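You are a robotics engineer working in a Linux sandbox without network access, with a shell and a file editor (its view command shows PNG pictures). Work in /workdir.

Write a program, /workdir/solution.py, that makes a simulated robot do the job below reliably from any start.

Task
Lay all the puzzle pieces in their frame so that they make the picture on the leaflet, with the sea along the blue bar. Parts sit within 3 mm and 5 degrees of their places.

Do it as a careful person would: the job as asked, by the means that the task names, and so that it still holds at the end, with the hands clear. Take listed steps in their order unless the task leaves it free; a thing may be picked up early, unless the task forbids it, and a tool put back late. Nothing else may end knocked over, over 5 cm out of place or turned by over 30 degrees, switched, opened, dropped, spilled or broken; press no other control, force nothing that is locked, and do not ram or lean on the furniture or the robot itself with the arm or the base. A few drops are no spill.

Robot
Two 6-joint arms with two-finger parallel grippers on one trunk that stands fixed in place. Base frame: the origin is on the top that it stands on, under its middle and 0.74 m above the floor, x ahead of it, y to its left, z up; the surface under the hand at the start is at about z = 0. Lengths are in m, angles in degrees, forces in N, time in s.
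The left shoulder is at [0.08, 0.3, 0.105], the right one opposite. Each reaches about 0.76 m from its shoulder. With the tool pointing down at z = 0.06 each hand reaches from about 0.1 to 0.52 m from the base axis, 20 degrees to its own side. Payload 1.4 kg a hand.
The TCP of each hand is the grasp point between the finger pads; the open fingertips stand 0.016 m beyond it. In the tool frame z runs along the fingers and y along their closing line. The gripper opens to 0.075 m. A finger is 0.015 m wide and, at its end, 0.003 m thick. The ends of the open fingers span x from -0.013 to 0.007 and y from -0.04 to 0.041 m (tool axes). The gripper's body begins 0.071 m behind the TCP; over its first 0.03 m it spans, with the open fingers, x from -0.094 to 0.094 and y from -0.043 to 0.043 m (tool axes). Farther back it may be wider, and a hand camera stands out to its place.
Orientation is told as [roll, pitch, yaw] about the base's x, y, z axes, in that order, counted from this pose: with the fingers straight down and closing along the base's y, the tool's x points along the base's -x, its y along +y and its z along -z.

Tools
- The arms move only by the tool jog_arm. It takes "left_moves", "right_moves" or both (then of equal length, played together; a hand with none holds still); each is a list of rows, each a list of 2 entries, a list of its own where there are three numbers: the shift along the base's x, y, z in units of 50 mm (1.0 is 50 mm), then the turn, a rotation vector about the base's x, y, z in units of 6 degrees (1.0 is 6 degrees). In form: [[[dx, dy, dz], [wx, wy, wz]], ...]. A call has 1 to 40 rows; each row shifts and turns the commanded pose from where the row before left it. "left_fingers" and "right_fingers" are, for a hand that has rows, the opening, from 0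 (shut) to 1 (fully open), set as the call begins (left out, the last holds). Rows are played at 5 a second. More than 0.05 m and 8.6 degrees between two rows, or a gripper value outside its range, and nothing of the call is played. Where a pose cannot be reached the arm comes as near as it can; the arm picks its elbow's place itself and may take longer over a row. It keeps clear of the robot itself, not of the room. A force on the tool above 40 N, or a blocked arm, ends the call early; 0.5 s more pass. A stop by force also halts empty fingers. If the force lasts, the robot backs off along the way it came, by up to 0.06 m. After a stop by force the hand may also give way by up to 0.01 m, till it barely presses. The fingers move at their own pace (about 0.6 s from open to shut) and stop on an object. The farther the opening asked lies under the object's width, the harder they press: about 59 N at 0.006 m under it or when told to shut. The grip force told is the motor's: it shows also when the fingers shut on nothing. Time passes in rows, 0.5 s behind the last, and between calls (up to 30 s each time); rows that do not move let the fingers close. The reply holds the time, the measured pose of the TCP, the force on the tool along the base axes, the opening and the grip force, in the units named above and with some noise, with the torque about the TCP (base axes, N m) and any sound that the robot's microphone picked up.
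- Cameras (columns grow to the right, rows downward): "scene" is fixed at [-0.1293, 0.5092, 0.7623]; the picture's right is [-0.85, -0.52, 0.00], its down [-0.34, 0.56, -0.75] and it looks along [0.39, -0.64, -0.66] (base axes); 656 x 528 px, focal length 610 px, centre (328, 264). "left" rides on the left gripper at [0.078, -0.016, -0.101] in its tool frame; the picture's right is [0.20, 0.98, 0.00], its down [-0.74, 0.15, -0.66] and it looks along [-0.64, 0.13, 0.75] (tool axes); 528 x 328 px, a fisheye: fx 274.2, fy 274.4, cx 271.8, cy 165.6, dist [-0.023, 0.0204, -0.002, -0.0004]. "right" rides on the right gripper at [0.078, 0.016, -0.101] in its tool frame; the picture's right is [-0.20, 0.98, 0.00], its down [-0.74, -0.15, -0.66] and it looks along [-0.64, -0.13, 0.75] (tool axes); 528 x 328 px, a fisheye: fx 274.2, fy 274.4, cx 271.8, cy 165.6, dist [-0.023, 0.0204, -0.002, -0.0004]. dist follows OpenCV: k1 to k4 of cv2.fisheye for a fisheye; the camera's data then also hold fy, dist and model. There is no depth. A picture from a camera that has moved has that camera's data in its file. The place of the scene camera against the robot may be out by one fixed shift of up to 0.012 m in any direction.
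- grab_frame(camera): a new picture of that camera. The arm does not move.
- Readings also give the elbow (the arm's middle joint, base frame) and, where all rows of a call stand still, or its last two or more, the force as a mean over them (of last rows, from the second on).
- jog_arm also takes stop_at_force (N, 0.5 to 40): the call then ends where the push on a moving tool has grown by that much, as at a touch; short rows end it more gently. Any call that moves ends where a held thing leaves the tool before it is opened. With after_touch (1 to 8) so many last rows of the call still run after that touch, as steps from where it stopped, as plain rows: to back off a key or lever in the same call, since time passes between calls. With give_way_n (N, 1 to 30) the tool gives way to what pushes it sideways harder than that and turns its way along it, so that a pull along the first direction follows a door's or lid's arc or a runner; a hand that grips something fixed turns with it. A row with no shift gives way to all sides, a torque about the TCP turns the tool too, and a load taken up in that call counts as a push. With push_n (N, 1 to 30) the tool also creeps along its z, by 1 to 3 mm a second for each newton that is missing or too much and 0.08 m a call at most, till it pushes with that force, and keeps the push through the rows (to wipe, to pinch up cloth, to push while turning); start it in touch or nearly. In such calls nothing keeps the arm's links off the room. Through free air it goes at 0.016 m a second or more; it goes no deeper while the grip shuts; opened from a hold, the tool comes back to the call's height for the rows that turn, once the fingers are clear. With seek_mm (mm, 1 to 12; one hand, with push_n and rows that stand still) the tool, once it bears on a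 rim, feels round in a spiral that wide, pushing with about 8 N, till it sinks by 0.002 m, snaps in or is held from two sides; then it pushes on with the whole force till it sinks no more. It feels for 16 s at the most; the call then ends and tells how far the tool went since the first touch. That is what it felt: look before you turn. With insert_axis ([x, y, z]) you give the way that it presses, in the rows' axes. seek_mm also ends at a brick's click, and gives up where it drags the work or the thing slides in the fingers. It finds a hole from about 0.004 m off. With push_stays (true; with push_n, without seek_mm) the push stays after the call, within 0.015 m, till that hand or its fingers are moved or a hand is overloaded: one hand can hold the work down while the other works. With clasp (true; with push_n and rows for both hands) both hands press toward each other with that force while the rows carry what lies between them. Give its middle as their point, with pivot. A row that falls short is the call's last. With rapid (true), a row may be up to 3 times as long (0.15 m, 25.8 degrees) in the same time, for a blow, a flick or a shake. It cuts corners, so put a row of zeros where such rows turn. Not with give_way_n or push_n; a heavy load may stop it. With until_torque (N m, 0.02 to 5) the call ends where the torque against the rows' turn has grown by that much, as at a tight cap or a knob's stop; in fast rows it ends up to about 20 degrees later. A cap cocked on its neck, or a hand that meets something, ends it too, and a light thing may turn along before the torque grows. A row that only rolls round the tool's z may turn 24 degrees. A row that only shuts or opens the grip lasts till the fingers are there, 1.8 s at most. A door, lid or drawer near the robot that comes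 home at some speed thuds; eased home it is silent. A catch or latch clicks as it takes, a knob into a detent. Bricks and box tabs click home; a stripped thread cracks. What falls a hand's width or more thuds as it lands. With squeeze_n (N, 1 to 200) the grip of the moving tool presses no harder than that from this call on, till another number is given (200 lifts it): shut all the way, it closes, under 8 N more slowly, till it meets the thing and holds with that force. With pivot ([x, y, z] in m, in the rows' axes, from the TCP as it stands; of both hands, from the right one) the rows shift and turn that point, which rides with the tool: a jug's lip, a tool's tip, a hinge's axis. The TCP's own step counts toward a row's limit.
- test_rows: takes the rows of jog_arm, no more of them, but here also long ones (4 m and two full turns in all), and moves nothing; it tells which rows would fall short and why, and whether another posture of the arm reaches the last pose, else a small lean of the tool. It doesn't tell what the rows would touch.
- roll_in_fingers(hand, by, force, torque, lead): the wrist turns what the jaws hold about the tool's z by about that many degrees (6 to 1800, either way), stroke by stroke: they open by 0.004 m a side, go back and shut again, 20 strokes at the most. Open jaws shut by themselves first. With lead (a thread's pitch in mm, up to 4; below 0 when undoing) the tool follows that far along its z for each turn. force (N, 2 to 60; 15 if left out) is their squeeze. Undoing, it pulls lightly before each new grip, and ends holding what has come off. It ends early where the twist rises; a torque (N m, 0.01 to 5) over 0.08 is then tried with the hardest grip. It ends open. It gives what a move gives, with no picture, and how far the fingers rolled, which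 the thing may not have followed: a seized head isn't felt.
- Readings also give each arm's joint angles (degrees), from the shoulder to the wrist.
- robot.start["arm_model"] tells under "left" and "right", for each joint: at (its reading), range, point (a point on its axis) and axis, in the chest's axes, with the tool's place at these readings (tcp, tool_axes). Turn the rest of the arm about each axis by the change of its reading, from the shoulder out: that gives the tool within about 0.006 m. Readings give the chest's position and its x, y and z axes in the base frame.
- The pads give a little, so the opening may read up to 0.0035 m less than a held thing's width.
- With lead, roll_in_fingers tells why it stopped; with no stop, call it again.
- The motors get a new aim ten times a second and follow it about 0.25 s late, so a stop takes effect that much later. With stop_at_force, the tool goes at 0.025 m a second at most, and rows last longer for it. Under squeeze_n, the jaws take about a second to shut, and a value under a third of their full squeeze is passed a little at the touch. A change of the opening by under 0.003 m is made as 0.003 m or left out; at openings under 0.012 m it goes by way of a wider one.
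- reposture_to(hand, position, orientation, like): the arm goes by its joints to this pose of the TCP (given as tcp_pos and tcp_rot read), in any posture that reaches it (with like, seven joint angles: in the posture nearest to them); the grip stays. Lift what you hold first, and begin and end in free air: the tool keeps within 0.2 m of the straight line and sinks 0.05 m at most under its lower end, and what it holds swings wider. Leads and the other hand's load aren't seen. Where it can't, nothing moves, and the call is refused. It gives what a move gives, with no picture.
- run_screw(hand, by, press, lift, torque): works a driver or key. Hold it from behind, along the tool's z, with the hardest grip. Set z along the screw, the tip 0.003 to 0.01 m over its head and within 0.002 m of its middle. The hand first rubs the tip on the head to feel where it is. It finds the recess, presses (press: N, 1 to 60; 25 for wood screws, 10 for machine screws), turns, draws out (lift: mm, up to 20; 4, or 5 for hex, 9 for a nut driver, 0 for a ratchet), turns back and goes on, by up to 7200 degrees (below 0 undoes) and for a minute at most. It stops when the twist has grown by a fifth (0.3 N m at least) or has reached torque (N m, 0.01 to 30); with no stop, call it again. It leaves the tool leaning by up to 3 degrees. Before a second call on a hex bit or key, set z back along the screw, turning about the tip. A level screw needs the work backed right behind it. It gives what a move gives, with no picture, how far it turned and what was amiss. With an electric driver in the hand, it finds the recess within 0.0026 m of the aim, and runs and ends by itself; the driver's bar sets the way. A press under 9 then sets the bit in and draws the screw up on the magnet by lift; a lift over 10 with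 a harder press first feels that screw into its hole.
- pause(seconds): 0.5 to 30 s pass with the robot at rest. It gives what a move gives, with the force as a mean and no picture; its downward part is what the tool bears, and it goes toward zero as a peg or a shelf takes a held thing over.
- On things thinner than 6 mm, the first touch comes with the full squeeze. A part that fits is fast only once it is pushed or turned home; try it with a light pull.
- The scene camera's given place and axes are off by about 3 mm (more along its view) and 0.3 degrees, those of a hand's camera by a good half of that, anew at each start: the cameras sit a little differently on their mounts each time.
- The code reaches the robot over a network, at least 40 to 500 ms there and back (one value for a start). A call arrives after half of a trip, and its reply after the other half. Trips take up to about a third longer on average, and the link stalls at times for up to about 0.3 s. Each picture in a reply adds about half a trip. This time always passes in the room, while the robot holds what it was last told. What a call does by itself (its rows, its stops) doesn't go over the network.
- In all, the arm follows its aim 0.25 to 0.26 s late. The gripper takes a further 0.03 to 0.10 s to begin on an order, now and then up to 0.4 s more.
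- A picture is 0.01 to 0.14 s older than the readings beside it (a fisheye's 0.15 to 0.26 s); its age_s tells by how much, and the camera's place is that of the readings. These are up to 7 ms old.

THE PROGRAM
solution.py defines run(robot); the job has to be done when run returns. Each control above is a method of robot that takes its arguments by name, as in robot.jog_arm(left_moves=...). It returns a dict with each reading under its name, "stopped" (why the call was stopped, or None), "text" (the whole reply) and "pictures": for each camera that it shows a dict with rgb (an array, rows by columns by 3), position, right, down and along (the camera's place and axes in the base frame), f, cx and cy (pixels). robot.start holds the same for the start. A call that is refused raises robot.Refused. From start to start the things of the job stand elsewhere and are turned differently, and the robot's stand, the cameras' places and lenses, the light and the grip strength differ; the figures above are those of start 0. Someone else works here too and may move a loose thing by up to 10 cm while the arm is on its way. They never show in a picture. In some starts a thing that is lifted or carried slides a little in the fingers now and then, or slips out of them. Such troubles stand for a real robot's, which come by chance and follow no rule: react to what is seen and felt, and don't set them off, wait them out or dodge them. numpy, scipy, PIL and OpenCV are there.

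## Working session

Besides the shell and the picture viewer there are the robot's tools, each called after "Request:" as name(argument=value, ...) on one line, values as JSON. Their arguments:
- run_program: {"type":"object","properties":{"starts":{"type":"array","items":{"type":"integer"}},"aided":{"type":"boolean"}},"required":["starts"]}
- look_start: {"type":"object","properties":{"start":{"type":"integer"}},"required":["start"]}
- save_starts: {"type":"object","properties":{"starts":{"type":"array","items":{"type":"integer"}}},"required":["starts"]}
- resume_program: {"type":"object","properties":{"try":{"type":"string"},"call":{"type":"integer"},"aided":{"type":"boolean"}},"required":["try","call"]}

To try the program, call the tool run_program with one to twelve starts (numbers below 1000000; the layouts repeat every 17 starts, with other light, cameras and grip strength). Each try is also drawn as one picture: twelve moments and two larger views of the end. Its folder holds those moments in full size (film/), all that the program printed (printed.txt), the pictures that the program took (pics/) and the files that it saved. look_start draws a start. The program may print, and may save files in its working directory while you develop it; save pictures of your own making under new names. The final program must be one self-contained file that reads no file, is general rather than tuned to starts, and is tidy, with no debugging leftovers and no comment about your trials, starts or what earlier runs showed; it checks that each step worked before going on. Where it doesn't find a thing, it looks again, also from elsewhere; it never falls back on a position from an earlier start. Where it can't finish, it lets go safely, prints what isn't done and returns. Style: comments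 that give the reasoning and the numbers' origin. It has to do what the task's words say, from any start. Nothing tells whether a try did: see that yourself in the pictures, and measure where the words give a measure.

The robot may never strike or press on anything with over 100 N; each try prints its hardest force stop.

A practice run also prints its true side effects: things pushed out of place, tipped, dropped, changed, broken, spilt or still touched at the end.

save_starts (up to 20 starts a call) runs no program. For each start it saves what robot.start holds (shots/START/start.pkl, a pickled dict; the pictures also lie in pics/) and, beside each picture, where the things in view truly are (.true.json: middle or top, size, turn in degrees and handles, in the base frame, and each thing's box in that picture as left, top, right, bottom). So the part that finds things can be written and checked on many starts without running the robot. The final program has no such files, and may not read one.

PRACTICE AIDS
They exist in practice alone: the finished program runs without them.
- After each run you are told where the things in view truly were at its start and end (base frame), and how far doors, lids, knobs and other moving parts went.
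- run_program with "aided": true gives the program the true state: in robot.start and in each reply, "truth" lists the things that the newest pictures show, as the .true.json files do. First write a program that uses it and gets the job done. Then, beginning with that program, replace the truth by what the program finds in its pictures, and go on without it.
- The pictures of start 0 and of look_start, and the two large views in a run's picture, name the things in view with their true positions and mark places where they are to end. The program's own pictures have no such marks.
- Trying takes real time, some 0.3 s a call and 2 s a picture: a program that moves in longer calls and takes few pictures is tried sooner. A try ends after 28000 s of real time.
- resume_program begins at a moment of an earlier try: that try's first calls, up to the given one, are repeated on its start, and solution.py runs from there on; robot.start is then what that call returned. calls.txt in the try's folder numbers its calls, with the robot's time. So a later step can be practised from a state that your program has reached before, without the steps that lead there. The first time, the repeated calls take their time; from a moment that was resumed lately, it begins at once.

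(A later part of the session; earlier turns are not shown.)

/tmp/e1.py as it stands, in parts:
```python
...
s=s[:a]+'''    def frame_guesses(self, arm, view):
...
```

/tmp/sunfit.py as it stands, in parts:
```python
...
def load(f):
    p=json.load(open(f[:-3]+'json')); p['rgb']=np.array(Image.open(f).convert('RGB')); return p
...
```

Request:
run_program(starts=[2036,2037,2038,2039,2040,2041,2042,2043,2044,2045,2046,2047])

```text
start 2036: the program ran to its end; ended at 933 s after 502 calls; force stops 0; side effects: none; picture: runs/026_start2036/film.png
truly, at the start (base frame, m): puzzle frame middle [0.316, 0.25, 0.007], turned -90.0 degrees; puzzle piece middle [0.093, 0.568, 0.012], turned 173.0 degrees; puzzle piece middle [0.468, -0.137, 0.018], turned 86.0 degrees; puzzle piece middle [0.263, 0.534, 0.018], turned 175.0 degrees; puzzle piece middle [0.374, -0.1, 0.018], turned 15.0 degrees; puzzle piece middle [0.407, 0.057, 0.018], turned 116.0 degrees; puzzle piece middle [0.264, 0.046, 0.018], turned 3.0 degrees; puzzle piece middle [0.451, 0.525, 0.018], turned 142.0 degrees; puzzle piece middle [0.356, 0.442, 0.018], turned -4.0 degrees; puzzle piece middle [0.356, 0.54, 0.018], turned -6.0 degrees; puzzle piece middle [0.141, -0.04, 0.012], turned -27.0 degrees; puzzle piece middle [0.251, -0.04, 0.018], turned 2.0 degrees; puzzle piece middle [0.252, 0.442, 0.018], turned 0.0 degrees; round sun piece middle [0.455, 0.61, 0.018], turned -68.0 degrees; first puzzle tray middle [0.356, 0.54, 0.006], turned -90.0 degrees; second puzzle tray middle [0.356, -0.04, 0.006], turned -90.0 degrees
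truly, at the end (base frame, m): puzzle frame middle [0.316, 0.25, 0.007], turned -90.0 degrees; puzzle piece middle [0.268, 0.335, 0.02], turned -90.0 degrees; puzzle piece middle [0.261, 0.286, 0.02], turned -90.0 degrees; puzzle piece middle [0.267, 0.228, 0.02], turned -90.0 degrees; puzzle piece middle [0.261, 0.172, 0.02], turned -90.0 degrees; puzzle piece middle [0.323, 0.329, 0.02], turned -90.0 degrees; puzzle piece middle [0.311, 0.273, 0.02], turned -90.0 degrees; puzzle piece middle [0.323, 0.217, 0.02], turned -90.0 degrees; puzzle piece middle [0.311, 0.166, 0.02], turned -90.0 degrees; puzzle piece middle [0.372, 0.334, 0.02], turned -90.0 degrees; puzzle piece middle [0.367, 0.285, 0.02], turned -90.0 degrees; puzzle piece middle [0.372, 0.229, 0.02], turned -90.0 degrees; puzzle piece middle [0.366, 0.172, 0.02], turned -90.0 degrees; round sun piece middle [0.344, 0.194, 0.02], turned 19.0 degrees; first puzzle tray middle [0.356, 0.54, 0.006], turned -90.0 degrees; box of coloured card middle [-0.005, -0.58, 0.029], turned -180.0 degrees
piece 2 laid, 0.2 mm from its place
piece 3 laid, 0.5 mm from its place
piece 4 laid, 1.4 mm from its place
piece 5 laid, 2.2 mm from its place
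piece 6 laid, 0.8 mm from its place
piece 7: it does not go into its hole
piece 7 laid, 0.8 mm from its place
piece 8 laid, 1.5 mm from its place
piece 9 laid, 0.9 mm from its place
piece 10 laid, 1.3 mm from its place
piece 11 laid, 1.1 mm from its place
piece 1: it does not lie right
piece 1 laid, 0.5 mm from its place
piece 0 laid, 0.6 mm from its place
piece 12 laid, 1.4 mm from its place
the puzzle is laid

start 2037: the program ran to its end; ended at 738 s after 405 calls; force stops 0; side effects: none; picture: runs/026_start2037/film.png
truly, at the start (base frame, m): puzzle frame middle [0.316, 0.15, 0.007], turned -90.0 degrees; puzzle piece middle [0.098, 0.43, 0.012], turned -162.0 degrees; puzzle piece middle [0.42, -0.11, 0.018], turned -24.0 degrees; puzzle piece middle [0.274, 0.442, 0.018], turned 175.0 degrees; puzzle piece middle [0.418, -0.222, 0.018], turned 158.0 degrees; puzzle piece middle [0.48, 0.062, 0.012], turned 3.0 degrees; puzzle piece middle [0.264, -0.054, 0.018], turned 3.0 degrees; puzzle piece middle [0.467, 0.535, 0.018], turned 104.0 degrees; puzzle piece middle [0.476, 0.152, 0.012], turned -103.0 degrees; puzzle piece middle [0.367, 0.448, 0.018], turned -6.0 degrees; puzzle piece middle [0.282, -0.18, 0.018], turned -80.0 degrees; puzzle piece middle [0.04, -0.151, 0.012], turned -84.0 degrees; puzzle piece middle [0.263, 0.351, 0.018], turned 0.0 degrees; round sun piece middle [0.445, 0.415, 0.018], turned -94.0 degrees; first puzzle tray middle [0.367, 0.448, 0.006], turned -90.0 degrees; second puzzle tray middle [0.356, -0.14, 0.006], turned -90.0 degrees
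truly, at the end (base frame, m): puzzle frame middle [0.316, 0.15, 0.007], turned -90.0 degrees; puzzle piece middle [0.268, 0.234, 0.02], turned -90.0 degrees; puzzle piece middle [0.261, 0.185, 0.02], turned -90.0 degrees; puzzle piece middle [0.267, 0.128, 0.02], turned -90.0 degrees; puzzle piece middle [0.323, 0.229, 0.02], turned -90.0 degrees; puzzle piece middle [0.311, 0.173, 0.02], turned -90.0 degrees; puzzle piece middle [0.324, 0.116, 0.02], turned -90.0 degrees; puzzle piece middle [0.312, 0.066, 0.02], turned -90.0 degrees; puzzle piece middle [0.373, 0.234, 0.02], turned -90.0 degrees; puzzle piece middle [0.367, 0.185, 0.02], turned -90.0 degrees; puzzle piece middle [0.373, 0.129, 0.02], turned -90.0 degrees; puzzle piece middle [0.368, 0.072, 0.02], turned -89.0 degrees; round sun piece middle [0.346, 0.094, 0.02], turned -35.0 degrees; first puzzle tray middle [0.367, 0.448, 0.006], turned -90.0 degrees; box of coloured card middle [-0.005, -0.68, 0.029], turned -180.0 degrees; second puzzle tray middle [0.356, -0.14, 0.006], turned -90.0 degrees
piece 0 laid, 0.6 mm from its place
piece 2 laid, 0.4 mm from its place
piece 5 laid, 1.1 mm from its place
piece 6 laid, 0.3 mm from its place
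piece 7 laid, 0.2 mm from its place
piece 8 laid, 0.7 mm from its place
piece 9 laid, 1.7 mm from its place
piece 11 laid, 0.4 mm from its place
piece 3 laid, 0.3 mm from its place
piece 10 laid, 0.9 mm from its place
piece 1 laid, 0.7 mm from its place
piece 4 laid, 0.6 mm from its place
piece 12 laid, 0.2 mm from its place
the puzzle is laid

start 2038: the program ran to its end; ended at 814 s after 481 calls; force stops 0; side effects: none; picture: runs/026_start2038/film.png
truly, at the start (base frame, m): puzzle frame middle [0.316, -0.2, 0.007], turned -90.0 degrees; puzzle piece middle [0.281, 0.171, 0.018], turned -105.0 degrees; puzzle piece middle [0.468, -0.459, 0.018], turned 87.0 degrees; puzzle piece middle [0.147, 0.114, 0.012], turned 73.0 degrees; puzzle piece middle [0.347, -0.539, 0.018], turned -128.0 degrees; puzzle piece middle [0.362, -0.392, 0.018], turned -3.0 degrees; puzzle piece middle [0.248, -0.406, 0.018], turned 11.0 degrees; puzzle piece middle [0.48, 0.036, 0.018], turned -56.0 degrees; puzzle piece middle [0.356, -0.008, 0.018], turned -4.0 degrees; puzzle piece middle [0.345, 0.084, 0.018], turned 18.0 degrees; puzzle piece middle [0.251, -0.49, 0.018], turned 2.0 degrees; puzzle piece middle [0.252, -0.008, 0.018], turned 0.0 degrees; round sun piece middle [0.441, 0.126, 0.018], turned 92.0 degrees; first puzzle tray middle [0.356, 0.09, 0.006], turned -90.0 degrees; second puzzle tray middle [0.356, -0.49, 0.006], turned -90.0 degrees; puzzle leaflet middle [0.636, -0.2, 0.133], turned -90.0 degrees
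truly, at the end (base frame, m): puzzle frame middle [0.316, -0.2, 0.007], turned -90.0 degrees; puzzle piece middle [0.269, -0.116, 0.02], turned -90.0 degrees; puzzle piece middle [0.261, -0.165, 0.02], turned -90.0 degrees; puzzle piece middle [0.267, -0.222, 0.02], turned -90.0 degrees; puzzle piece middle [0.261, -0.278, 0.02], turned -89.0 degrees; puzzle piece middle [0.323, -0.122, 0.02], turned -90.0 degrees; puzzle piece middle [0.311, -0.178, 0.02], turned -90.0 degrees; puzzle piece middle [0.323, -0.234, 0.02], turned -90.0 degrees; puzzle piece middle [0.311, -0.283, 0.02], turned -90.0 degrees; puzzle piece middle [0.373, -0.117, 0.02], turned -90.0 degrees; puzzle piece middle [0.366, -0.166, 0.02], turned -90.0 degrees; puzzle piece middle [0.372, -0.222, 0.02], turned -90.0 degrees; puzzle piece middle [0.367, -0.278, 0.02], turned -90.0 degrees; round sun piece middle [0.344, -0.256, 0.02], turned -160.0 degrees; second puzzle tray middle [0.356, -0.49, 0.006], turned -90.0 degrees
piece 0: it does not lie right
piece 0 laid, 0.4 mm from its place
piece 1 laid, 0.4 mm from its place
piece 2 laid, 0.2 mm from its place
piece 4 laid, 0.6 mm from its place
piece 3 laid, 0.3 mm from its place
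piece 6 laid, 0.7 mm from its place
piece 7 laid, 0.7 mm from its place
piece 8 laid, 0.7 mm from its place
piece 11 laid, 0.9 mm from its place
piece 5 laid, 0.4 mm from its place
piece 10 laid, 1.2 mm from its place
piece 9 laid, 1.0 mm from its place
piece 12 laid, 1.4 mm from its place
the puzzle is laid

start 2039: the program ran to its end; ended at 706 s after 394 calls; force stops 0; side effects: none; picture: runs/026_start2039/film.png
truly, at the start (base frame, m): puzzle frame middle [0.316, -0.2, 0.007], turned -90.0 degrees; puzzle piece middle [0.289, 0.195, 0.018], turned -8.0 degrees; puzzle piece middle [0.412, -0.6, 0.018], turned 17.0 degrees; puzzle piece middle [0.099, 0.073, 0.012], turned -14.0 degrees; puzzle piece middle [0.356, -0.494, 0.018], turned -8.0 degrees; puzzle piece middle [0.459, -0.414, 0.018], turned 168.0 degrees; puzzle piece middle [0.273, -0.405, 0.018], turned 1.0 degrees; puzzle piece middle [0.461, 0.084, 0.018], turned -91.0 degrees; puzzle piece middle [0.356, -0.008, 0.018], turned -4.0 degrees; puzzle piece middle [0.356, 0.09, 0.018], turned -6.0 degrees; puzzle piece middle [0.248, -0.598, 0.018], turned 41.0 degrees; puzzle piece middle [0.258, -0.491, 0.018], turned 0.0 degrees; puzzle piece middle [0.252, -0.008, 0.018], turned 0.0 degrees; round sun piece middle [0.356, 0.175, 0.018], turned -90.0 degrees; second puzzle tray middle [0.362, -0.494, 0.006], turned -92.0 degrees; first puzzle tray middle [0.356, 0.09, 0.006], turned -90.0 degrees
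truly, at the end (base frame, m): puzzle frame middle [0.316, -0.2, 0.007], turned -90.0 degrees; puzzle piece middle [0.268, -0.116, 0.02], turned -90.0 degrees; puzzle piece middle [0.261, -0.165, 0.02], turned -90.0 degrees; puzzle piece middle [0.267, -0.222, 0.02], turned -90.0 degrees; puzzle piece middle [0.261, -0.279, 0.02], turned -90.0 degrees; puzzle piece middle [0.323, -0.122, 0.02], turned -90.0 degrees; puzzle piece middle [0.311, -0.178, 0.02], turned -90.0 degrees; puzzle piece middle [0.323, -0.234, 0.02], turned -90.0 degrees; puzzle piece middle [0.311, -0.284, 0.02], turned -89.0 degrees; puzzle piece middle [0.373, -0.116, 0.02], turned -90.0 degrees; puzzle piece middle [0.366, -0.166, 0.02], turned -90.0 degrees; puzzle piece middle [0.372, -0.222, 0.02], turned -89.0 degrees; puzzle piece middle [0.367, -0.278, 0.02], turned -90.0 degrees; round sun piece middle [0.345, -0.256, 0.02], turned -135.0 degrees; second puzzle tray middle [0.362, -0.494, 0.006], turned -92.0 degrees
piece 1 laid, 0.5 mm from its place
piece 2 laid, 0.4 mm from its place
piece 3 laid, 0.6 mm from its place
piece 4 laid, 0.2 mm from its place
piece 5 laid, 0.3 mm from its place
piece 7 laid, 0.6 mm from its place
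piece 6 laid, 0.8 mm from its place
piece 8 laid, 0.7 mm from its place
piece 9 laid, 1.4 mm from its place
piece 10 laid, 1.7 mm from its place
piece 11 laid, 1.0 mm from its place
piece 0 laid, 0.3 mm from its place
piece 12: it is not where it was
piece 12 laid, 0.7 mm from its place
the puzzle is laid

start 2040: the program ran to its end; ended at 621 s after 347 calls; force stops 0; side effects: none; picture: runs/026_start2040/film.png
truly, at the start (base frame, m): puzzle frame middle [0.266, -0.25, 0.007], turned -90.0 degrees; puzzle piece middle [0.208, 0.139, 0.018], turned -1.0 degrees; puzzle piece middle [0.337, -0.542, 0.018], turned -133.0 degrees; puzzle piece middle [0.213, 0.034, 0.018], turned 175.0 degrees; puzzle piece middle [0.355, -0.644, 0.018], turned 99.0 degrees; puzzle piece middle [0.423, -0.232, 0.012], turned -96.0 degrees; puzzle piece middle [0.221, -0.53, 0.018], turned -46.0 degrees; puzzle piece middle [0.436, 0.021, 0.018], turned -45.0 degrees; puzzle piece middle [0.306, -0.058, 0.018], turned -4.0 degrees; puzzle piece middle [0.306, 0.04, 0.018], turned -6.0 degrees; puzzle piece middle [0.086, -0.651, 0.012], turned 93.0 degrees; puzzle piece middle [0.063, -0.462, 0.012], turned -176.0 degrees; puzzle piece middle [0.202, -0.058, 0.018], turned 0.0 degrees; round sun piece middle [0.314, 0.136, 0.018], turned 16.0 degrees; puzzle leaflet middle [0.586, -0.25, 0.133], turned -90.0 degrees; first puzzle tray middle [0.306, 0.04, 0.006], turned -90.0 degrees
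truly, at the end (base frame, m): puzzle frame middle [0.266, -0.25, 0.007], turned -90.0 degrees; puzzle piece middle [0.218, -0.166, 0.02], turned -90.0 degrees; puzzle piece middle [0.211, -0.216, 0.02], turned -90.0 degrees; puzzle piece middle [0.217, -0.272, 0.02], turned -90.0 degrees; puzzle piece middle [0.212, -0.328, 0.02], turned -90.0 degrees; puzzle piece middle [0.273, -0.172, 0.02], turned -90.0 degrees; puzzle piece middle [0.261, -0.228, 0.02], turned -90.0 degrees; puzzle piece middle [0.273, -0.284, 0.02], turned -90.0 degrees; puzzle piece middle [0.261, -0.334, 0.02], turned -90.0 degrees; puzzle piece middle [0.323, -0.166, 0.02], turned -90.0 degrees; puzzle piece middle [0.317, -0.215, 0.02], turned -89.0 degrees; puzzle piece middle [0.323, -0.271, 0.02], turned -90.0 degrees; puzzle piece middle [0.317, -0.328, 0.02], turned -90.0 degrees; round sun piece middle [0.296, -0.305, 0.02], turned 14.0 degrees; second puzzle tray middle [0.306, -0.54, 0.006], turned -90.0 degrees
piece 0 laid, 0.6 mm from its place
piece 2 laid, 0.6 mm from its place
piece 4 laid, 0.8 mm from its place
piece 6 laid, 1.0 mm from its place
piece 7 laid, 0.2 mm from its place
piece 8 laid, 0.8 mm from its place
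piece 9 laid, 0.7 mm from its place
piece 10 laid, 0.9 mm from its place
piece 5 laid, 2.0 mm from its place
piece 3 laid, 0.4 mm from its place
piece 1 laid, 0.6 mm from its place
piece 11 laid, 0.2 mm from its place
piece 12 laid, 0.5 mm from its place
the puzzle is laid

start 2041: the program ran to its end; ended at 906 s after 516 calls; force stops 0; side effects: none; picture: runs/026_start2041/film.png
truly, at the start (base frame, m): puzzle frame middle [0.316, 0.15, 0.007], turned -90.0 degrees; puzzle piece middle [0.123, 0.464, 0.012], turned 94.0 degrees; puzzle piece middle [0.457, -0.117, 0.018], turned 78.0 degrees; puzzle piece middle [0.274, 0.499, 0.018], turned 165.0 degrees; puzzle piece middle [0.382, -0.201, 0.018], turned -170.0 degrees; puzzle piece middle [0.371, -0.053, 0.018], turned -4.0 degrees; puzzle piece middle [0.273, -0.062, 0.018], turned 1.0 degrees; puzzle piece middle [0.473, 0.451, 0.018], turned -156.0 degrees; puzzle piece middle [0.365, 0.349, 0.018], turned -4.0 degrees; puzzle piece middle [0.366, 0.446, 0.018], turned -6.0 degrees; puzzle piece middle [0.293, -0.244, 0.018], turned 1.0 degrees; puzzle piece middle [0.125, -0.134, 0.012], turned -140.0 degrees; puzzle piece middle [0.262, 0.349, 0.018], turned 0.0 degrees; round sun piece middle [0.425, 0.554, 0.018], turned 35.0 degrees; second puzzle tray middle [0.363, -0.15, 0.006], turned -91.0 degrees; first puzzle tray middle [0.366, 0.446, 0.006], turned -90.0 degrees
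truly, at the end (base frame, m): puzzle frame middle [0.316, 0.15, 0.007], turned -90.0 degrees; puzzle piece middle [0.268, 0.234, 0.02], turned -90.0 degrees; puzzle piece middle [0.261, 0.185, 0.02], turned -90.0 degrees; puzzle piece middle [0.267, 0.129, 0.02], turned -90.0 degrees; puzzle piece middle [0.262, 0.072, 0.02], turned -89.0 degrees; puzzle piece middle [0.323, 0.228, 0.02], turned -90.0 degrees; puzzle piece middle [0.311, 0.173, 0.02], turned -90.0 degrees; puzzle piece middle [0.323, 0.117, 0.02], turned -90.0 degrees; puzzle piece middle [0.311, 0.067, 0.02], turned -89.0 degrees; puzzle piece middle [0.373, 0.234, 0.02], turned -90.0 degrees; puzzle piece middle [0.367, 0.185, 0.02], turned -90.0 degrees; puzzle piece middle [0.373, 0.129, 0.02], turned -90.0 degrees; puzzle piece middle [0.367, 0.073, 0.02], turned -90.0 degrees; round sun piece middle [0.344, 0.095, 0.02], turned 145.0 degrees; first puzzle tray middle [0.366, 0.446, 0.006], turned -90.0 degrees; box of coloured card middle [-0.005, -0.68, 0.029], turned -180.0 degrees
piece 4 laid, 0.6 mm from its place
piece 5 laid, 1.6 mm from its place
piece 7 laid, 0.5 mm from its place
piece 6 laid, 2.2 mm from its place
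piece 8 laid, 0.7 mm from its place
piece 10: it does not go into its hole
piece 6 laid, 1.2 mm from its place
piece 10 laid, 1.2 mm from its place
piece 11 laid, 1.1 mm from its place
piece 2 laid, 1.1 mm from its place
piece 1 laid, 0.8 mm from its place
piece 3 laid, 0.4 mm from its place
piece 9 laid, 0.7 mm from its place
piece 0 laid, 0.4 mm from its place
piece 12 laid, 1.2 mm from its place
the puzzle is laid

start 2042: the program ran to its end; ended at 638 s after 325 calls; force stops 0; side effects: none; picture: runs/026_start2042/film.png
truly, at the start (base frame, m): puzzle frame middle [0.316, 0.25, 0.007], turned -90.0 degrees; puzzle piece middle [0.265, 0.659, 0.018], turned -1.0 degrees; puzzle piece middle [0.454, -0.001, 0.018], turned 81.0 degrees; puzzle piece middle [0.269, 0.554, 0.018], turned 174.0 degrees; puzzle piece middle [0.338, -0.14, 0.018], turned 107.0 degrees; puzzle piece middle [0.362, 0.058, 0.018], turned -3.0 degrees; puzzle piece middle [0.249, -0.009, 0.018], turned -92.0 degrees; puzzle piece middle [0.464, 0.596, 0.018], turned 99.0 degrees; puzzle piece middle [0.36, 0.461, 0.018], turned -5.0 degrees; puzzle piece middle [0.361, 0.559, 0.018], turned -6.0 degrees; puzzle piece middle [0.252, -0.138, 0.018], turned 2.0 degrees; puzzle piece middle [0.123, 0.024, 0.012], turned 119.0 degrees; puzzle piece middle [0.256, 0.462, 0.018], turned -1.0 degrees; round sun piece middle [0.333, 0.639, 0.018], turned -61.0 degrees; first puzzle tray middle [0.361, 0.559, 0.006], turned -91.0 degrees; second puzzle tray middle [0.356, -0.04, 0.006], turned -90.0 degrees
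truly, at the end (base frame, m): puzzle frame middle [0.316, 0.25, 0.007], turned -90.0 degrees; puzzle piece middle [0.268, 0.334, 0.02], turned -90.0 degrees; puzzle piece middle [0.261, 0.285, 0.02], turned -90.0 degrees; puzzle piece middle [0.267, 0.228, 0.02], turned -90.0 degrees; puzzle piece middle [0.261, 0.173, 0.02], turned -90.0 degrees; puzzle piece middle [0.323, 0.328, 0.02], turned -90.0 degrees; puzzle piece middle [0.311, 0.272, 0.02], turned -90.0 degrees; puzzle piece middle [0.323, 0.217, 0.02], turned -90.0 degrees; puzzle piece middle [0.311, 0.167, 0.02], turned -90.0 degrees; puzzle piece middle [0.373, 0.333, 0.02], turned -90.0 degrees; puzzle piece middle [0.366, 0.285, 0.02], turned -90.0 degrees; puzzle piece middle [0.372, 0.229, 0.02], turned -90.0 degrees; puzzle piece middle [0.366, 0.173, 0.02], turned -90.0 degrees; round sun piece middle [0.345, 0.195, 0.02], turned 70.0 degrees; first puzzle tray middle [0.361, 0.559, 0.006], turned -91.0 degrees; box of coloured card middle [-0.005, -0.58, 0.029], turned -180.0 degrees
piece 1 laid, 0.2 mm from its place
piece 2 laid, 0.3 mm from its place
piece 0 laid, 0.2 mm from its place
piece 3 laid, 0.9 mm from its place
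piece 4 laid, 0.3 mm from its place
piece 5 laid, 0.1 mm from its place
piece 6 laid, 0.7 mm from its place
piece 7 laid, 0.9 mm from its place
piece 8 laid, 1.0 mm from its place
piece 9 laid, 1.3 mm from its place
piece 10 laid, 1.3 mm from its place
piece 11 laid, 1.4 mm from its place
piece 12 laid, 1.0 mm from its place
the puzzle is laid

start 2043: the program ran to its end; ended at 803 s after 418 calls; force stops 0; side effects: none; picture: runs/026_start2043/film.png
truly, at the start (base frame, m): puzzle frame middle [0.266, 0.2, 0.007], turned -90.0 degrees; puzzle piece middle [0.208, 0.589, 0.018], turned -1.0 degrees; puzzle piece middle [0.395, -0.095, 0.018], turned -2.0 degrees; puzzle piece middle [0.081, 0.468, 0.012], turned -9.0 degrees; puzzle piece middle [0.294, -0.182, 0.018], turned -58.0 degrees; puzzle piece middle [0.306, -0.001, 0.018], turned 0.0 degrees; puzzle piece middle [0.208, -0.017, 0.018], turned 5.0 degrees; puzzle piece middle [0.411, 0.484, 0.018], turned -91.0 degrees; puzzle piece middle [0.425, 0.128, 0.012], turned 176.0 degrees; puzzle piece middle [0.318, 0.433, 0.018], turned 29.0 degrees; puzzle piece middle [0.204, -0.202, 0.018], turned 5.0 degrees; puzzle piece middle [0.199, -0.104, 0.018], turned 4.0 degrees; puzzle piece middle [0.202, 0.392, 0.018], turned 0.0 degrees; round sun piece middle [0.347, 0.575, 0.018], turned -75.0 degrees; first puzzle tray middle [0.306, 0.49, 0.006], turned -90.0 degrees; second puzzle tray middle [0.304, -0.099, 0.006], turned -88.0 degrees
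truly, at the end (base frame, m): puzzle frame middle [0.266, 0.2, 0.007], turned -90.0 degrees; puzzle piece middle [0.218, 0.284, 0.02], turned -90.0 degrees; puzzle piece middle [0.211, 0.235, 0.02], turned -90.0 degrees; puzzle piece middle [0.217, 0.178, 0.02], turned -89.0 degrees; puzzle piece middle [0.211, 0.122, 0.02], turned -90.0 degrees; puzzle piece middle [0.273, 0.278, 0.02], turned -90.0 degrees; puzzle piece middle [0.261, 0.223, 0.02], turned -90.0 degrees; puzzle piece middle [0.273, 0.167, 0.02], turned -90.0 degrees; puzzle piece middle [0.261, 0.117, 0.02], turned -90.0 degrees; puzzle piece middle [0.323, 0.284, 0.02], turned -90.0 degrees; puzzle piece middle [0.317, 0.235, 0.02], turned -90.0 degrees; puzzle piece middle [0.322, 0.179, 0.02], turned -90.0 degrees; puzzle piece middle [0.316, 0.122, 0.02], turned -90.0 degrees; round sun piece middle [0.294, 0.144, 0.02], turned -144.0 degrees; first puzzle tray middle [0.306, 0.49, 0.006], turned -90.0 degrees; box of coloured card middle [-0.055, -0.63, 0.029], turned -180.0 degrees
piece 1 laid, 0.9 mm from its place
piece 2 laid, 0.5 mm from its place
piece 3 laid, 0.4 mm from its place
piece 4 laid, 0.8 mm from its place
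piece 5 laid, 0.3 mm from its place
piece 6 laid, 0.5 mm from its place
piece 7 laid, 0.7 mm from its place
piece 8 laid, 0.9 mm from its place
piece 0 laid, 0.5 mm from its place
piece 9 laid, 0.4 mm from its place
piece 10 laid, 1.0 mm from its place
piece 11 laid, 1.1 mm from its place
piece 12 laid, 1.2 mm from its place
the puzzle is laid

start 2044: the program ran to its end; ended at 653 s after 326 calls; force stops 0; side effects: none; picture: runs/026_start2044/film.png
truly, at the start (base frame, m): puzzle frame middle [0.266, -0.25, 0.007], turned -90.0 degrees; puzzle piece middle [0.112, 0.141, 0.012], turned -151.0 degrees; puzzle piece middle [0.359, -0.531, 0.018], turned -98.0 degrees; puzzle piece middle [0.213, 0.034, 0.018], turned 175.0 degrees; puzzle piece middle [0.286, -0.558, 0.018], turned 88.0 degrees; puzzle piece middle [0.312, -0.442, 0.018], turned -3.0 degrees; puzzle piece middle [0.214, -0.454, 0.018], turned 3.0 degrees; puzzle piece middle [0.397, -0.027, 0.018], turned 166.0 degrees; puzzle piece middle [0.306, -0.058, 0.018], turned -4.0 degrees; puzzle piece middle [0.306, 0.04, 0.018], turned -6.0 degrees; puzzle piece middle [0.202, -0.638, 0.018], turned 2.0 degrees; puzzle piece middle [0.044, -0.469, 0.012], turned 58.0 degrees; puzzle piece middle [0.202, -0.058, 0.018], turned 0.0 degrees; round sun piece middle [0.34, 0.131, 0.018], turned -78.0 degrees; second puzzle tray middle [0.306, -0.54, 0.006], turned -90.0 degrees; first puzzle tray middle [0.306, 0.04, 0.006], turned -90.0 degrees
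truly, at the end (base frame, m): puzzle frame middle [0.266, -0.25, 0.007], turned -90.0 degrees; puzzle piece middle [0.218, -0.166, 0.02], turned -90.0 degrees; puzzle piece middle [0.211, -0.215, 0.02], turned -90.0 degrees; puzzle piece middle [0.217, -0.273, 0.02], turned -90.0 degrees; puzzle piece middle [0.211, -0.328, 0.02], turned -90.0 degrees; puzzle piece middle [0.273, -0.173, 0.02], turned -90.0 degrees; puzzle piece middle [0.261, -0.228, 0.02], turned -90.0 degrees; puzzle piece middle [0.273, -0.284, 0.02], turned -90.0 degrees; puzzle piece middle [0.261, -0.334, 0.02], turned -90.0 degrees; puzzle piece middle [0.323, -0.167, 0.02], turned -90.0 degrees; puzzle piece middle [0.316, -0.216, 0.02], turned -90.0 degrees; puzzle piece middle [0.323, -0.272, 0.02], turned -90.0 degrees; puzzle piece middle [0.317, -0.328, 0.02], turned -90.0 degrees; round sun piece middle [0.296, -0.306, 0.02], turned -160.0 degrees; second puzzle tray middle [0.306, -0.54, 0.006], turned -90.0 degrees
piece 0 laid, 0.2 mm from its place
piece 1 laid, 0.6 mm from its place
piece 2 laid, 0.8 mm from its place
piece 3 laid, 0.1 mm from its place
piece 4 laid, 0.9 mm from its place
piece 5 laid, 0.9 mm from its place
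piece 6 laid, 0.7 mm from its place
piece 7 laid, 0.5 mm from its place
piece 8 laid, 0.9 mm from its place
piece 9 laid, 1.3 mm from its place
piece 10 laid, 1.4 mm from its place
piece 11 laid, 0.7 mm from its place
piece 12 laid, 0.4 mm from its place
the puzzle is laid

start 2045: the program ran to its end; ended at 841 s after 391 calls; force stops 0; side effects: none; picture: runs/026_start2045/film.png
truly, at the start (base frame, m): puzzle frame middle [0.316, -0.2, 0.007], turned -90.0 degrees; puzzle piece middle [0.287, 0.162, 0.018], turned -91.0 degrees; puzzle piece middle [0.438, -0.492, 0.018], turned 119.0 degrees; puzzle piece middle [0.153, 0.217, 0.012], turned 11.0 degrees; puzzle piece middle [0.365, -0.595, 0.018], turned -74.0 degrees; puzzle piece middle [0.353, -0.404, 0.018], turned -7.0 degrees; puzzle piece middle [0.254, -0.407, 0.018], turned -1.0 degrees; puzzle piece middle [0.451, 0.155, 0.018], turned 84.0 degrees; puzzle piece middle [0.356, -0.008, 0.018], turned -4.0 degrees; puzzle piece middle [0.356, 0.09, 0.018], turned -6.0 degrees; puzzle piece middle [0.228, -0.59, 0.018], turned -2.0 degrees; puzzle piece middle [0.235, -0.493, 0.018], turned -3.0 degrees; puzzle piece middle [0.252, -0.008, 0.018], turned 0.0 degrees; round sun piece middle [0.423, 0.08, 0.018], turned -39.0 degrees; second puzzle tray middle [0.339, -0.5, 0.006], turned -94.0 degrees; first puzzle tray middle [0.356, 0.09, 0.006], turned -90.0 degrees
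truly, at the end (base frame, m): puzzle frame middle [0.316, -0.2, 0.007], turned -90.0 degrees; puzzle piece middle [0.268, -0.117, 0.02], turned -90.0 degrees; puzzle piece middle [0.261, -0.166, 0.02], turned -90.0 degrees; puzzle piece middle [0.267, -0.223, 0.02], turned -90.0 degrees; puzzle piece middle [0.261, -0.278, 0.02], turned -90.0 degrees; puzzle piece middle [0.323, -0.122, 0.02], turned -90.0 degrees; puzzle piece middle [0.311, -0.178, 0.02], turned -90.0 degrees; puzzle piece middle [0.324, -0.234, 0.02], turned -90.0 degrees; puzzle piece middle [0.311, -0.284, 0.02], turned -90.0 degrees; puzzle piece middle [0.373, -0.116, 0.02], turned -90.0 degrees; puzzle piece middle [0.367, -0.166, 0.02], turned -90.0 degrees; puzzle piece middle [0.373, -0.221, 0.02], turned -90.0 degrees; puzzle piece middle [0.367, -0.278, 0.02], turned -90.0 degrees; round sun piece middle [0.345, -0.256, 0.02], turned -58.0 degrees; second puzzle tray middle [0.339, -0.5, 0.006], turned -94.0 degrees
piece 0 laid, 0.8 mm from its place
piece 11 laid, 0.8 mm from its place
piece 1 laid, 1.0 mm from its place
piece 3 laid, 0.4 mm from its place
piece 4 laid, 1.0 mm from its place
piece 5 laid, 1.1 mm from its place
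piece 6 laid, 0.8 mm from its place
piece 2 laid, 0.5 mm from its place
piece 7 laid, 0.7 mm from its place
piece 8 laid, 0.7 mm from its place
piece 9 laid, 0.5 mm from its place
piece 10 laid, 0.7 mm from its place
piece 12 laid, 1.0 mm from its place
the puzzle is laid

start 2046: the program ran to its end; ended at 844 s after 429 calls; force stops 0; side effects: none; picture: runs/026_start2046/film.png
truly, at the start (base frame, m): puzzle frame middle [0.266, 0.2, 0.007], turned -90.0 degrees; puzzle piece middle [0.217, 0.59, 0.018], turned 0.0 degrees; puzzle piece middle [0.421, -0.064, 0.018], turned -116.0 degrees; puzzle piece middle [0.223, 0.485, 0.018], turned 175.0 degrees; puzzle piece middle [0.3, -0.089, 0.018], turned -6.0 degrees; puzzle piece middle [0.337, 0.012, 0.018], turned 90.0 degrees; puzzle piece middle [0.214, -0.004, 0.018], turned 3.0 degrees; puzzle piece middle [0.42, 0.558, 0.018], turned -134.0 degrees; puzzle piece middle [0.419, 0.256, 0.012], turned 27.0 degrees; puzzle piece middle [0.33, 0.447, 0.018], turned 141.0 degrees; puzzle piece middle [0.202, -0.188, 0.018], turned 2.0 degrees; puzzle piece middle [0.093, -0.084, 0.012], turned -92.0 degrees; puzzle piece middle [0.212, 0.394, 0.018], turned 0.0 degrees; round sun piece middle [0.33, 0.557, 0.018], turned 156.0 degrees; first puzzle tray middle [0.315, 0.492, 0.006], turned -90.0 degrees; second puzzle tray middle [0.306, -0.09, 0.006], turned -90.0 degrees
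truly, at the end (base frame, m): puzzle frame middle [0.266, 0.2, 0.007], turned -90.0 degrees; puzzle piece middle [0.218, 0.284, 0.02], turned -90.0 degrees; puzzle piece middle [0.211, 0.234, 0.02], turned -90.0 degrees; puzzle piece middle [0.217, 0.177, 0.02], turned -90.0 degrees; puzzle piece middle [0.212, 0.122, 0.02], turned -90.0 degrees; puzzle piece middle [0.272, 0.278, 0.02], turned -90.0 degrees; puzzle piece middle [0.261, 0.222, 0.02], turned -90.0 degrees; puzzle piece middle [0.273, 0.166, 0.02], turned -90.0 degrees; puzzle piece middle [0.261, 0.116, 0.02], turned -90.0 degrees; puzzle piece middle [0.323, 0.284, 0.02], turned -90.0 degrees; puzzle piece middle [0.317, 0.234, 0.02], turned -90.0 degrees; puzzle piece middle [0.323, 0.179, 0.02], turned -90.0 degrees; puzzle piece middle [0.317, 0.122, 0.02], turned -90.0 degrees; round sun piece middle [0.295, 0.144, 0.02], turned -107.0 degrees; first puzzle tray middle [0.315, 0.492, 0.006], turned -90.0 degrees; box of coloured card middle [-0.055, -0.63, 0.029], turned -180.0 degrees
piece 2 laid, 0.8 mm from its place
piece 3 laid, 0.6 mm from its place
piece 4 laid, 1.5 mm from its place
piece 5 laid, 0.9 mm from its place
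piece 1: it does not go into its hole
piece 1 laid, 0.6 mm from its place
piece 6 laid, 0.8 mm from its place
piece 7 laid, 0.7 mm from its place
piece 8 laid, 0.5 mm from its place
piece 9 laid, 0.4 mm from its place
piece 10 laid, 0.9 mm from its place
piece 11 laid, 0.8 mm from its place
piece 0 laid, 0.4 mm from its place
piece 12 laid, 0.9 mm from its place
the puzzle is laid

start 2047: the program ran to its end; ended at 697 s after 387 calls; force stops 0; side effects: none; picture: runs/026_start2047/film.png
truly, at the start (base frame, m): puzzle frame middle [0.316, 0.25, 0.007], turned -90.0 degrees; puzzle piece middle [0.109, 0.543, 0.012], turned 57.0 degrees; puzzle piece middle [0.47, -0.006, 0.018], turned 174.0 degrees; puzzle piece middle [0.262, 0.615, 0.018], turned -175.0 degrees; puzzle piece middle [0.357, -0.049, 0.018], turned -6.0 degrees; puzzle piece middle [0.369, 0.048, 0.018], turned -3.0 degrees; puzzle piece middle [0.271, 0.037, 0.018], turned 3.0 degrees; puzzle piece middle [0.461, 0.534, 0.018], turned -91.0 degrees; puzzle piece middle [0.356, 0.442, 0.018], turned -4.0 degrees; puzzle piece middle [0.356, 0.54, 0.018], turned -6.0 degrees; puzzle piece middle [0.258, -0.147, 0.018], turned 2.0 degrees; puzzle piece middle [0.121, -0.093, 0.012], turned 106.0 degrees; puzzle piece middle [0.252, 0.442, 0.018], turned 0.0 degrees; round sun piece middle [0.427, 0.627, 0.018], turned -144.0 degrees; first puzzle tray middle [0.356, 0.54, 0.006], turned -90.0 degrees; second puzzle tray middle [0.363, -0.049, 0.006], turned -90.0 degrees
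truly, at the end (base frame, m): puzzle frame middle [0.316, 0.25, 0.007], turned -90.0 degrees; puzzle piece middle [0.268, 0.334, 0.02], turned -90.0 degrees; puzzle piece middle [0.261, 0.285, 0.02], turned -90.0 degrees; puzzle piece middle [0.267, 0.228, 0.02], turned -90.0 degrees; puzzle piece middle [0.262, 0.172, 0.02], turned -90.0 degrees; puzzle piece middle [0.323, 0.328, 0.02], turned -90.0 degrees; puzzle piece middle [0.311, 0.272, 0.02], turned -90.0 degrees; puzzle piece middle [0.323, 0.217, 0.02], turned -90.0 degrees; puzzle piece middle [0.311, 0.167, 0.02], turned -90.0 degrees; puzzle piece middle [0.373, 0.334, 0.02], turned -90.0 degrees; puzzle piece middle [0.367, 0.285, 0.02], turned -90.0 degrees; puzzle piece middle [0.374, 0.23, 0.02], turned -90.0 degrees; puzzle piece middle [0.368, 0.172, 0.02], turned -90.0 degrees; round sun piece middle [0.346, 0.196, 0.02], turned -57.0 degrees; first puzzle tray middle [0.356, 0.54, 0.006], turned -90.0 degrees; box of coloured card middle [-0.005, -0.58, 0.029], turned -180.0 degrees
piece 0 laid, 0.5 mm from its place
piece 1 laid, 0.1 mm from its place
piece 3 laid, 0.4 mm from its place
piece 4 laid, 0.7 mm from its place
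piece 5 laid, 0.3 mm from its place
piece 6 laid, 0.9 mm from its place
piece 7 laid, 0.7 mm from its place
piece 8 laid, 1.0 mm from its place
piece 9 laid, 0.3 mm from its place
piece 11 laid, 0.4 mm from its place
piece 2 laid, 0.2 mm from its place
piece 10 laid, 0.1 mm from its place
piece 12 laid, 1.1 mm from its place
the puzzle is laid
```

```bash
cd /workdir && python3 - <<'E'
import glob,json
from PIL import Image,ImageDraw
a=sorted(glob.glob('runs/026_start2037/pics/*.png'))[-4:]
b=[f for f in sorted(glob.glob('runs/026_start2039/pics/*.png'))[-40:] if json.load(open(f[:-3]+'json'))['position'][2]>.158][-18:-2]
m=Image.new('RGB',(4*396,5*246))
for i,f in enumerate(a+b):
    im=Image.open(f).convert('RGB').resize((396,246),Image.LANCZOS)
    ImageDraw.Draw(im).text((3,3),f[14:18]+' '+f.split('/')[-1],fill='white'); m.paste(im,(i%4*396,i//4*246))
m.save('/tmp/s.png')
E
md5sum solution.py /tmp/final_v4.py runs/026_start2047/solution.py
```

```text
9c3017622983bdc65eca3e2d54c36519  solution.py
9c3017622983bdc65eca3e2d54c36519  /tmp/final_v4.py
9c3017622983bdc65eca3e2d54c36519  runs/026_start2047/solution.py
```

View /tmp/s.png

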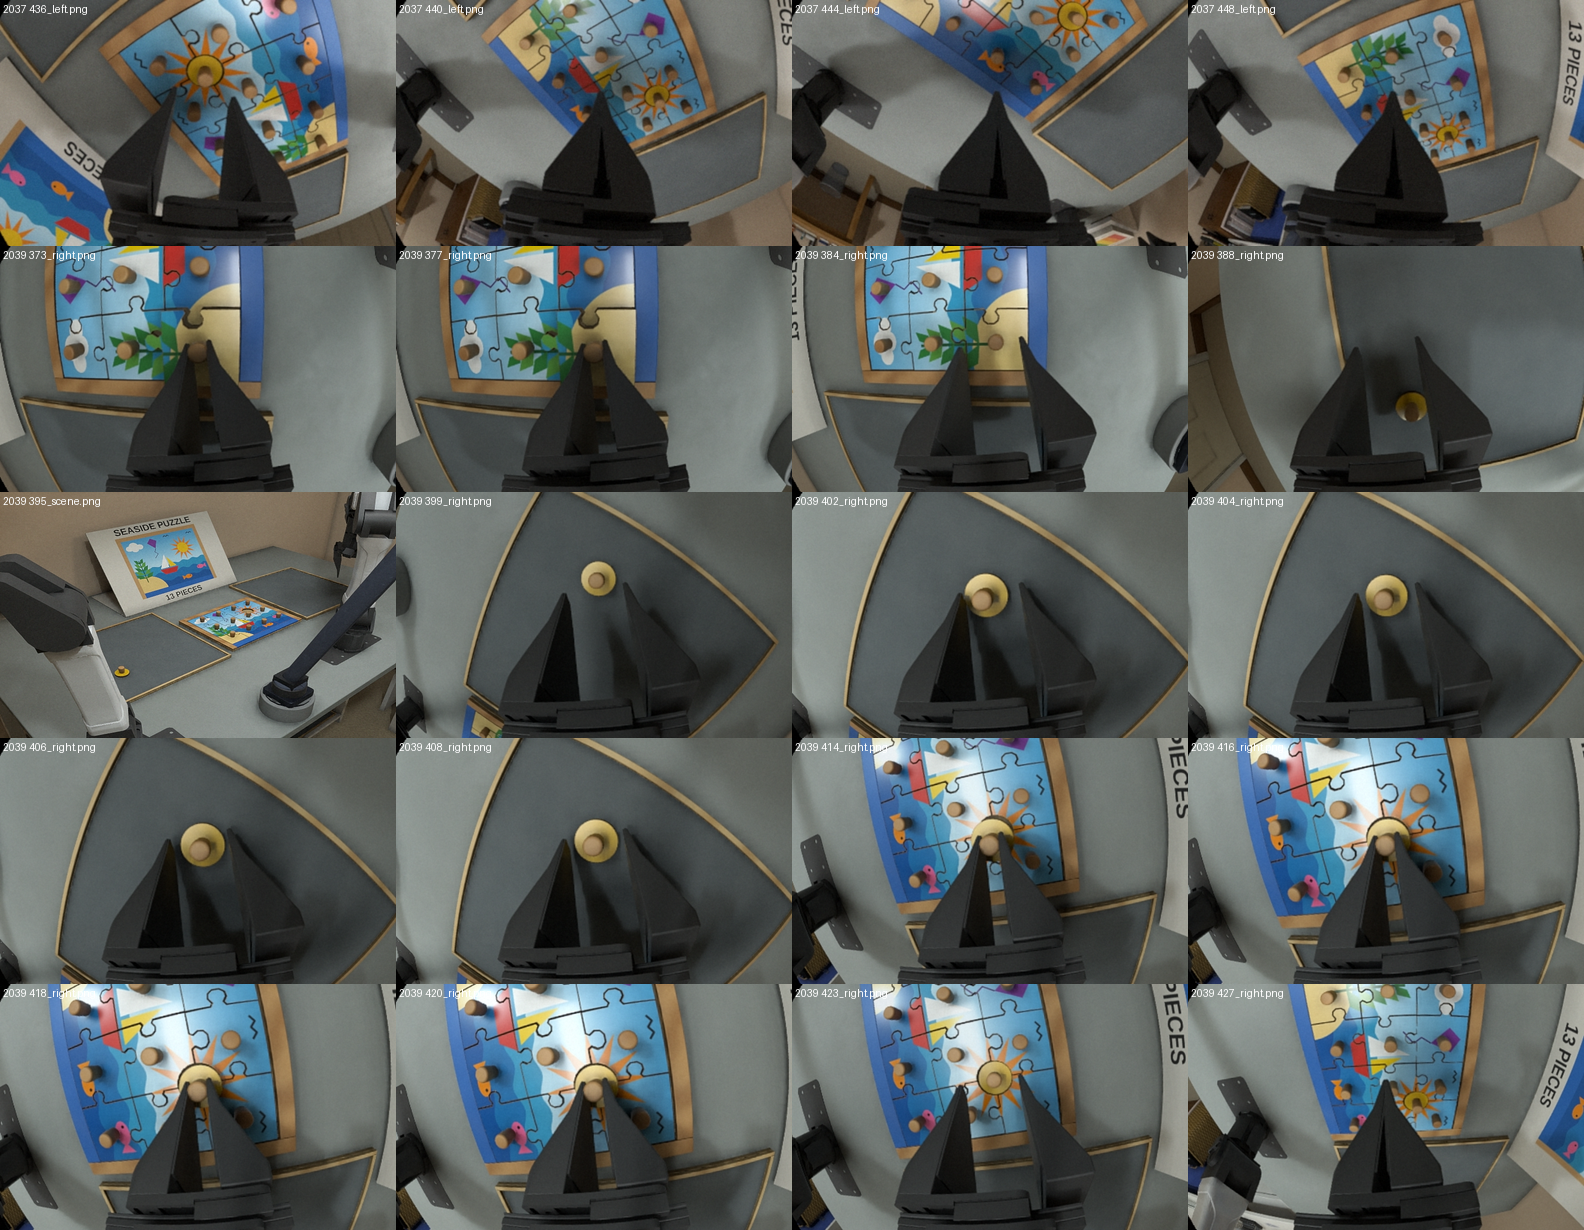

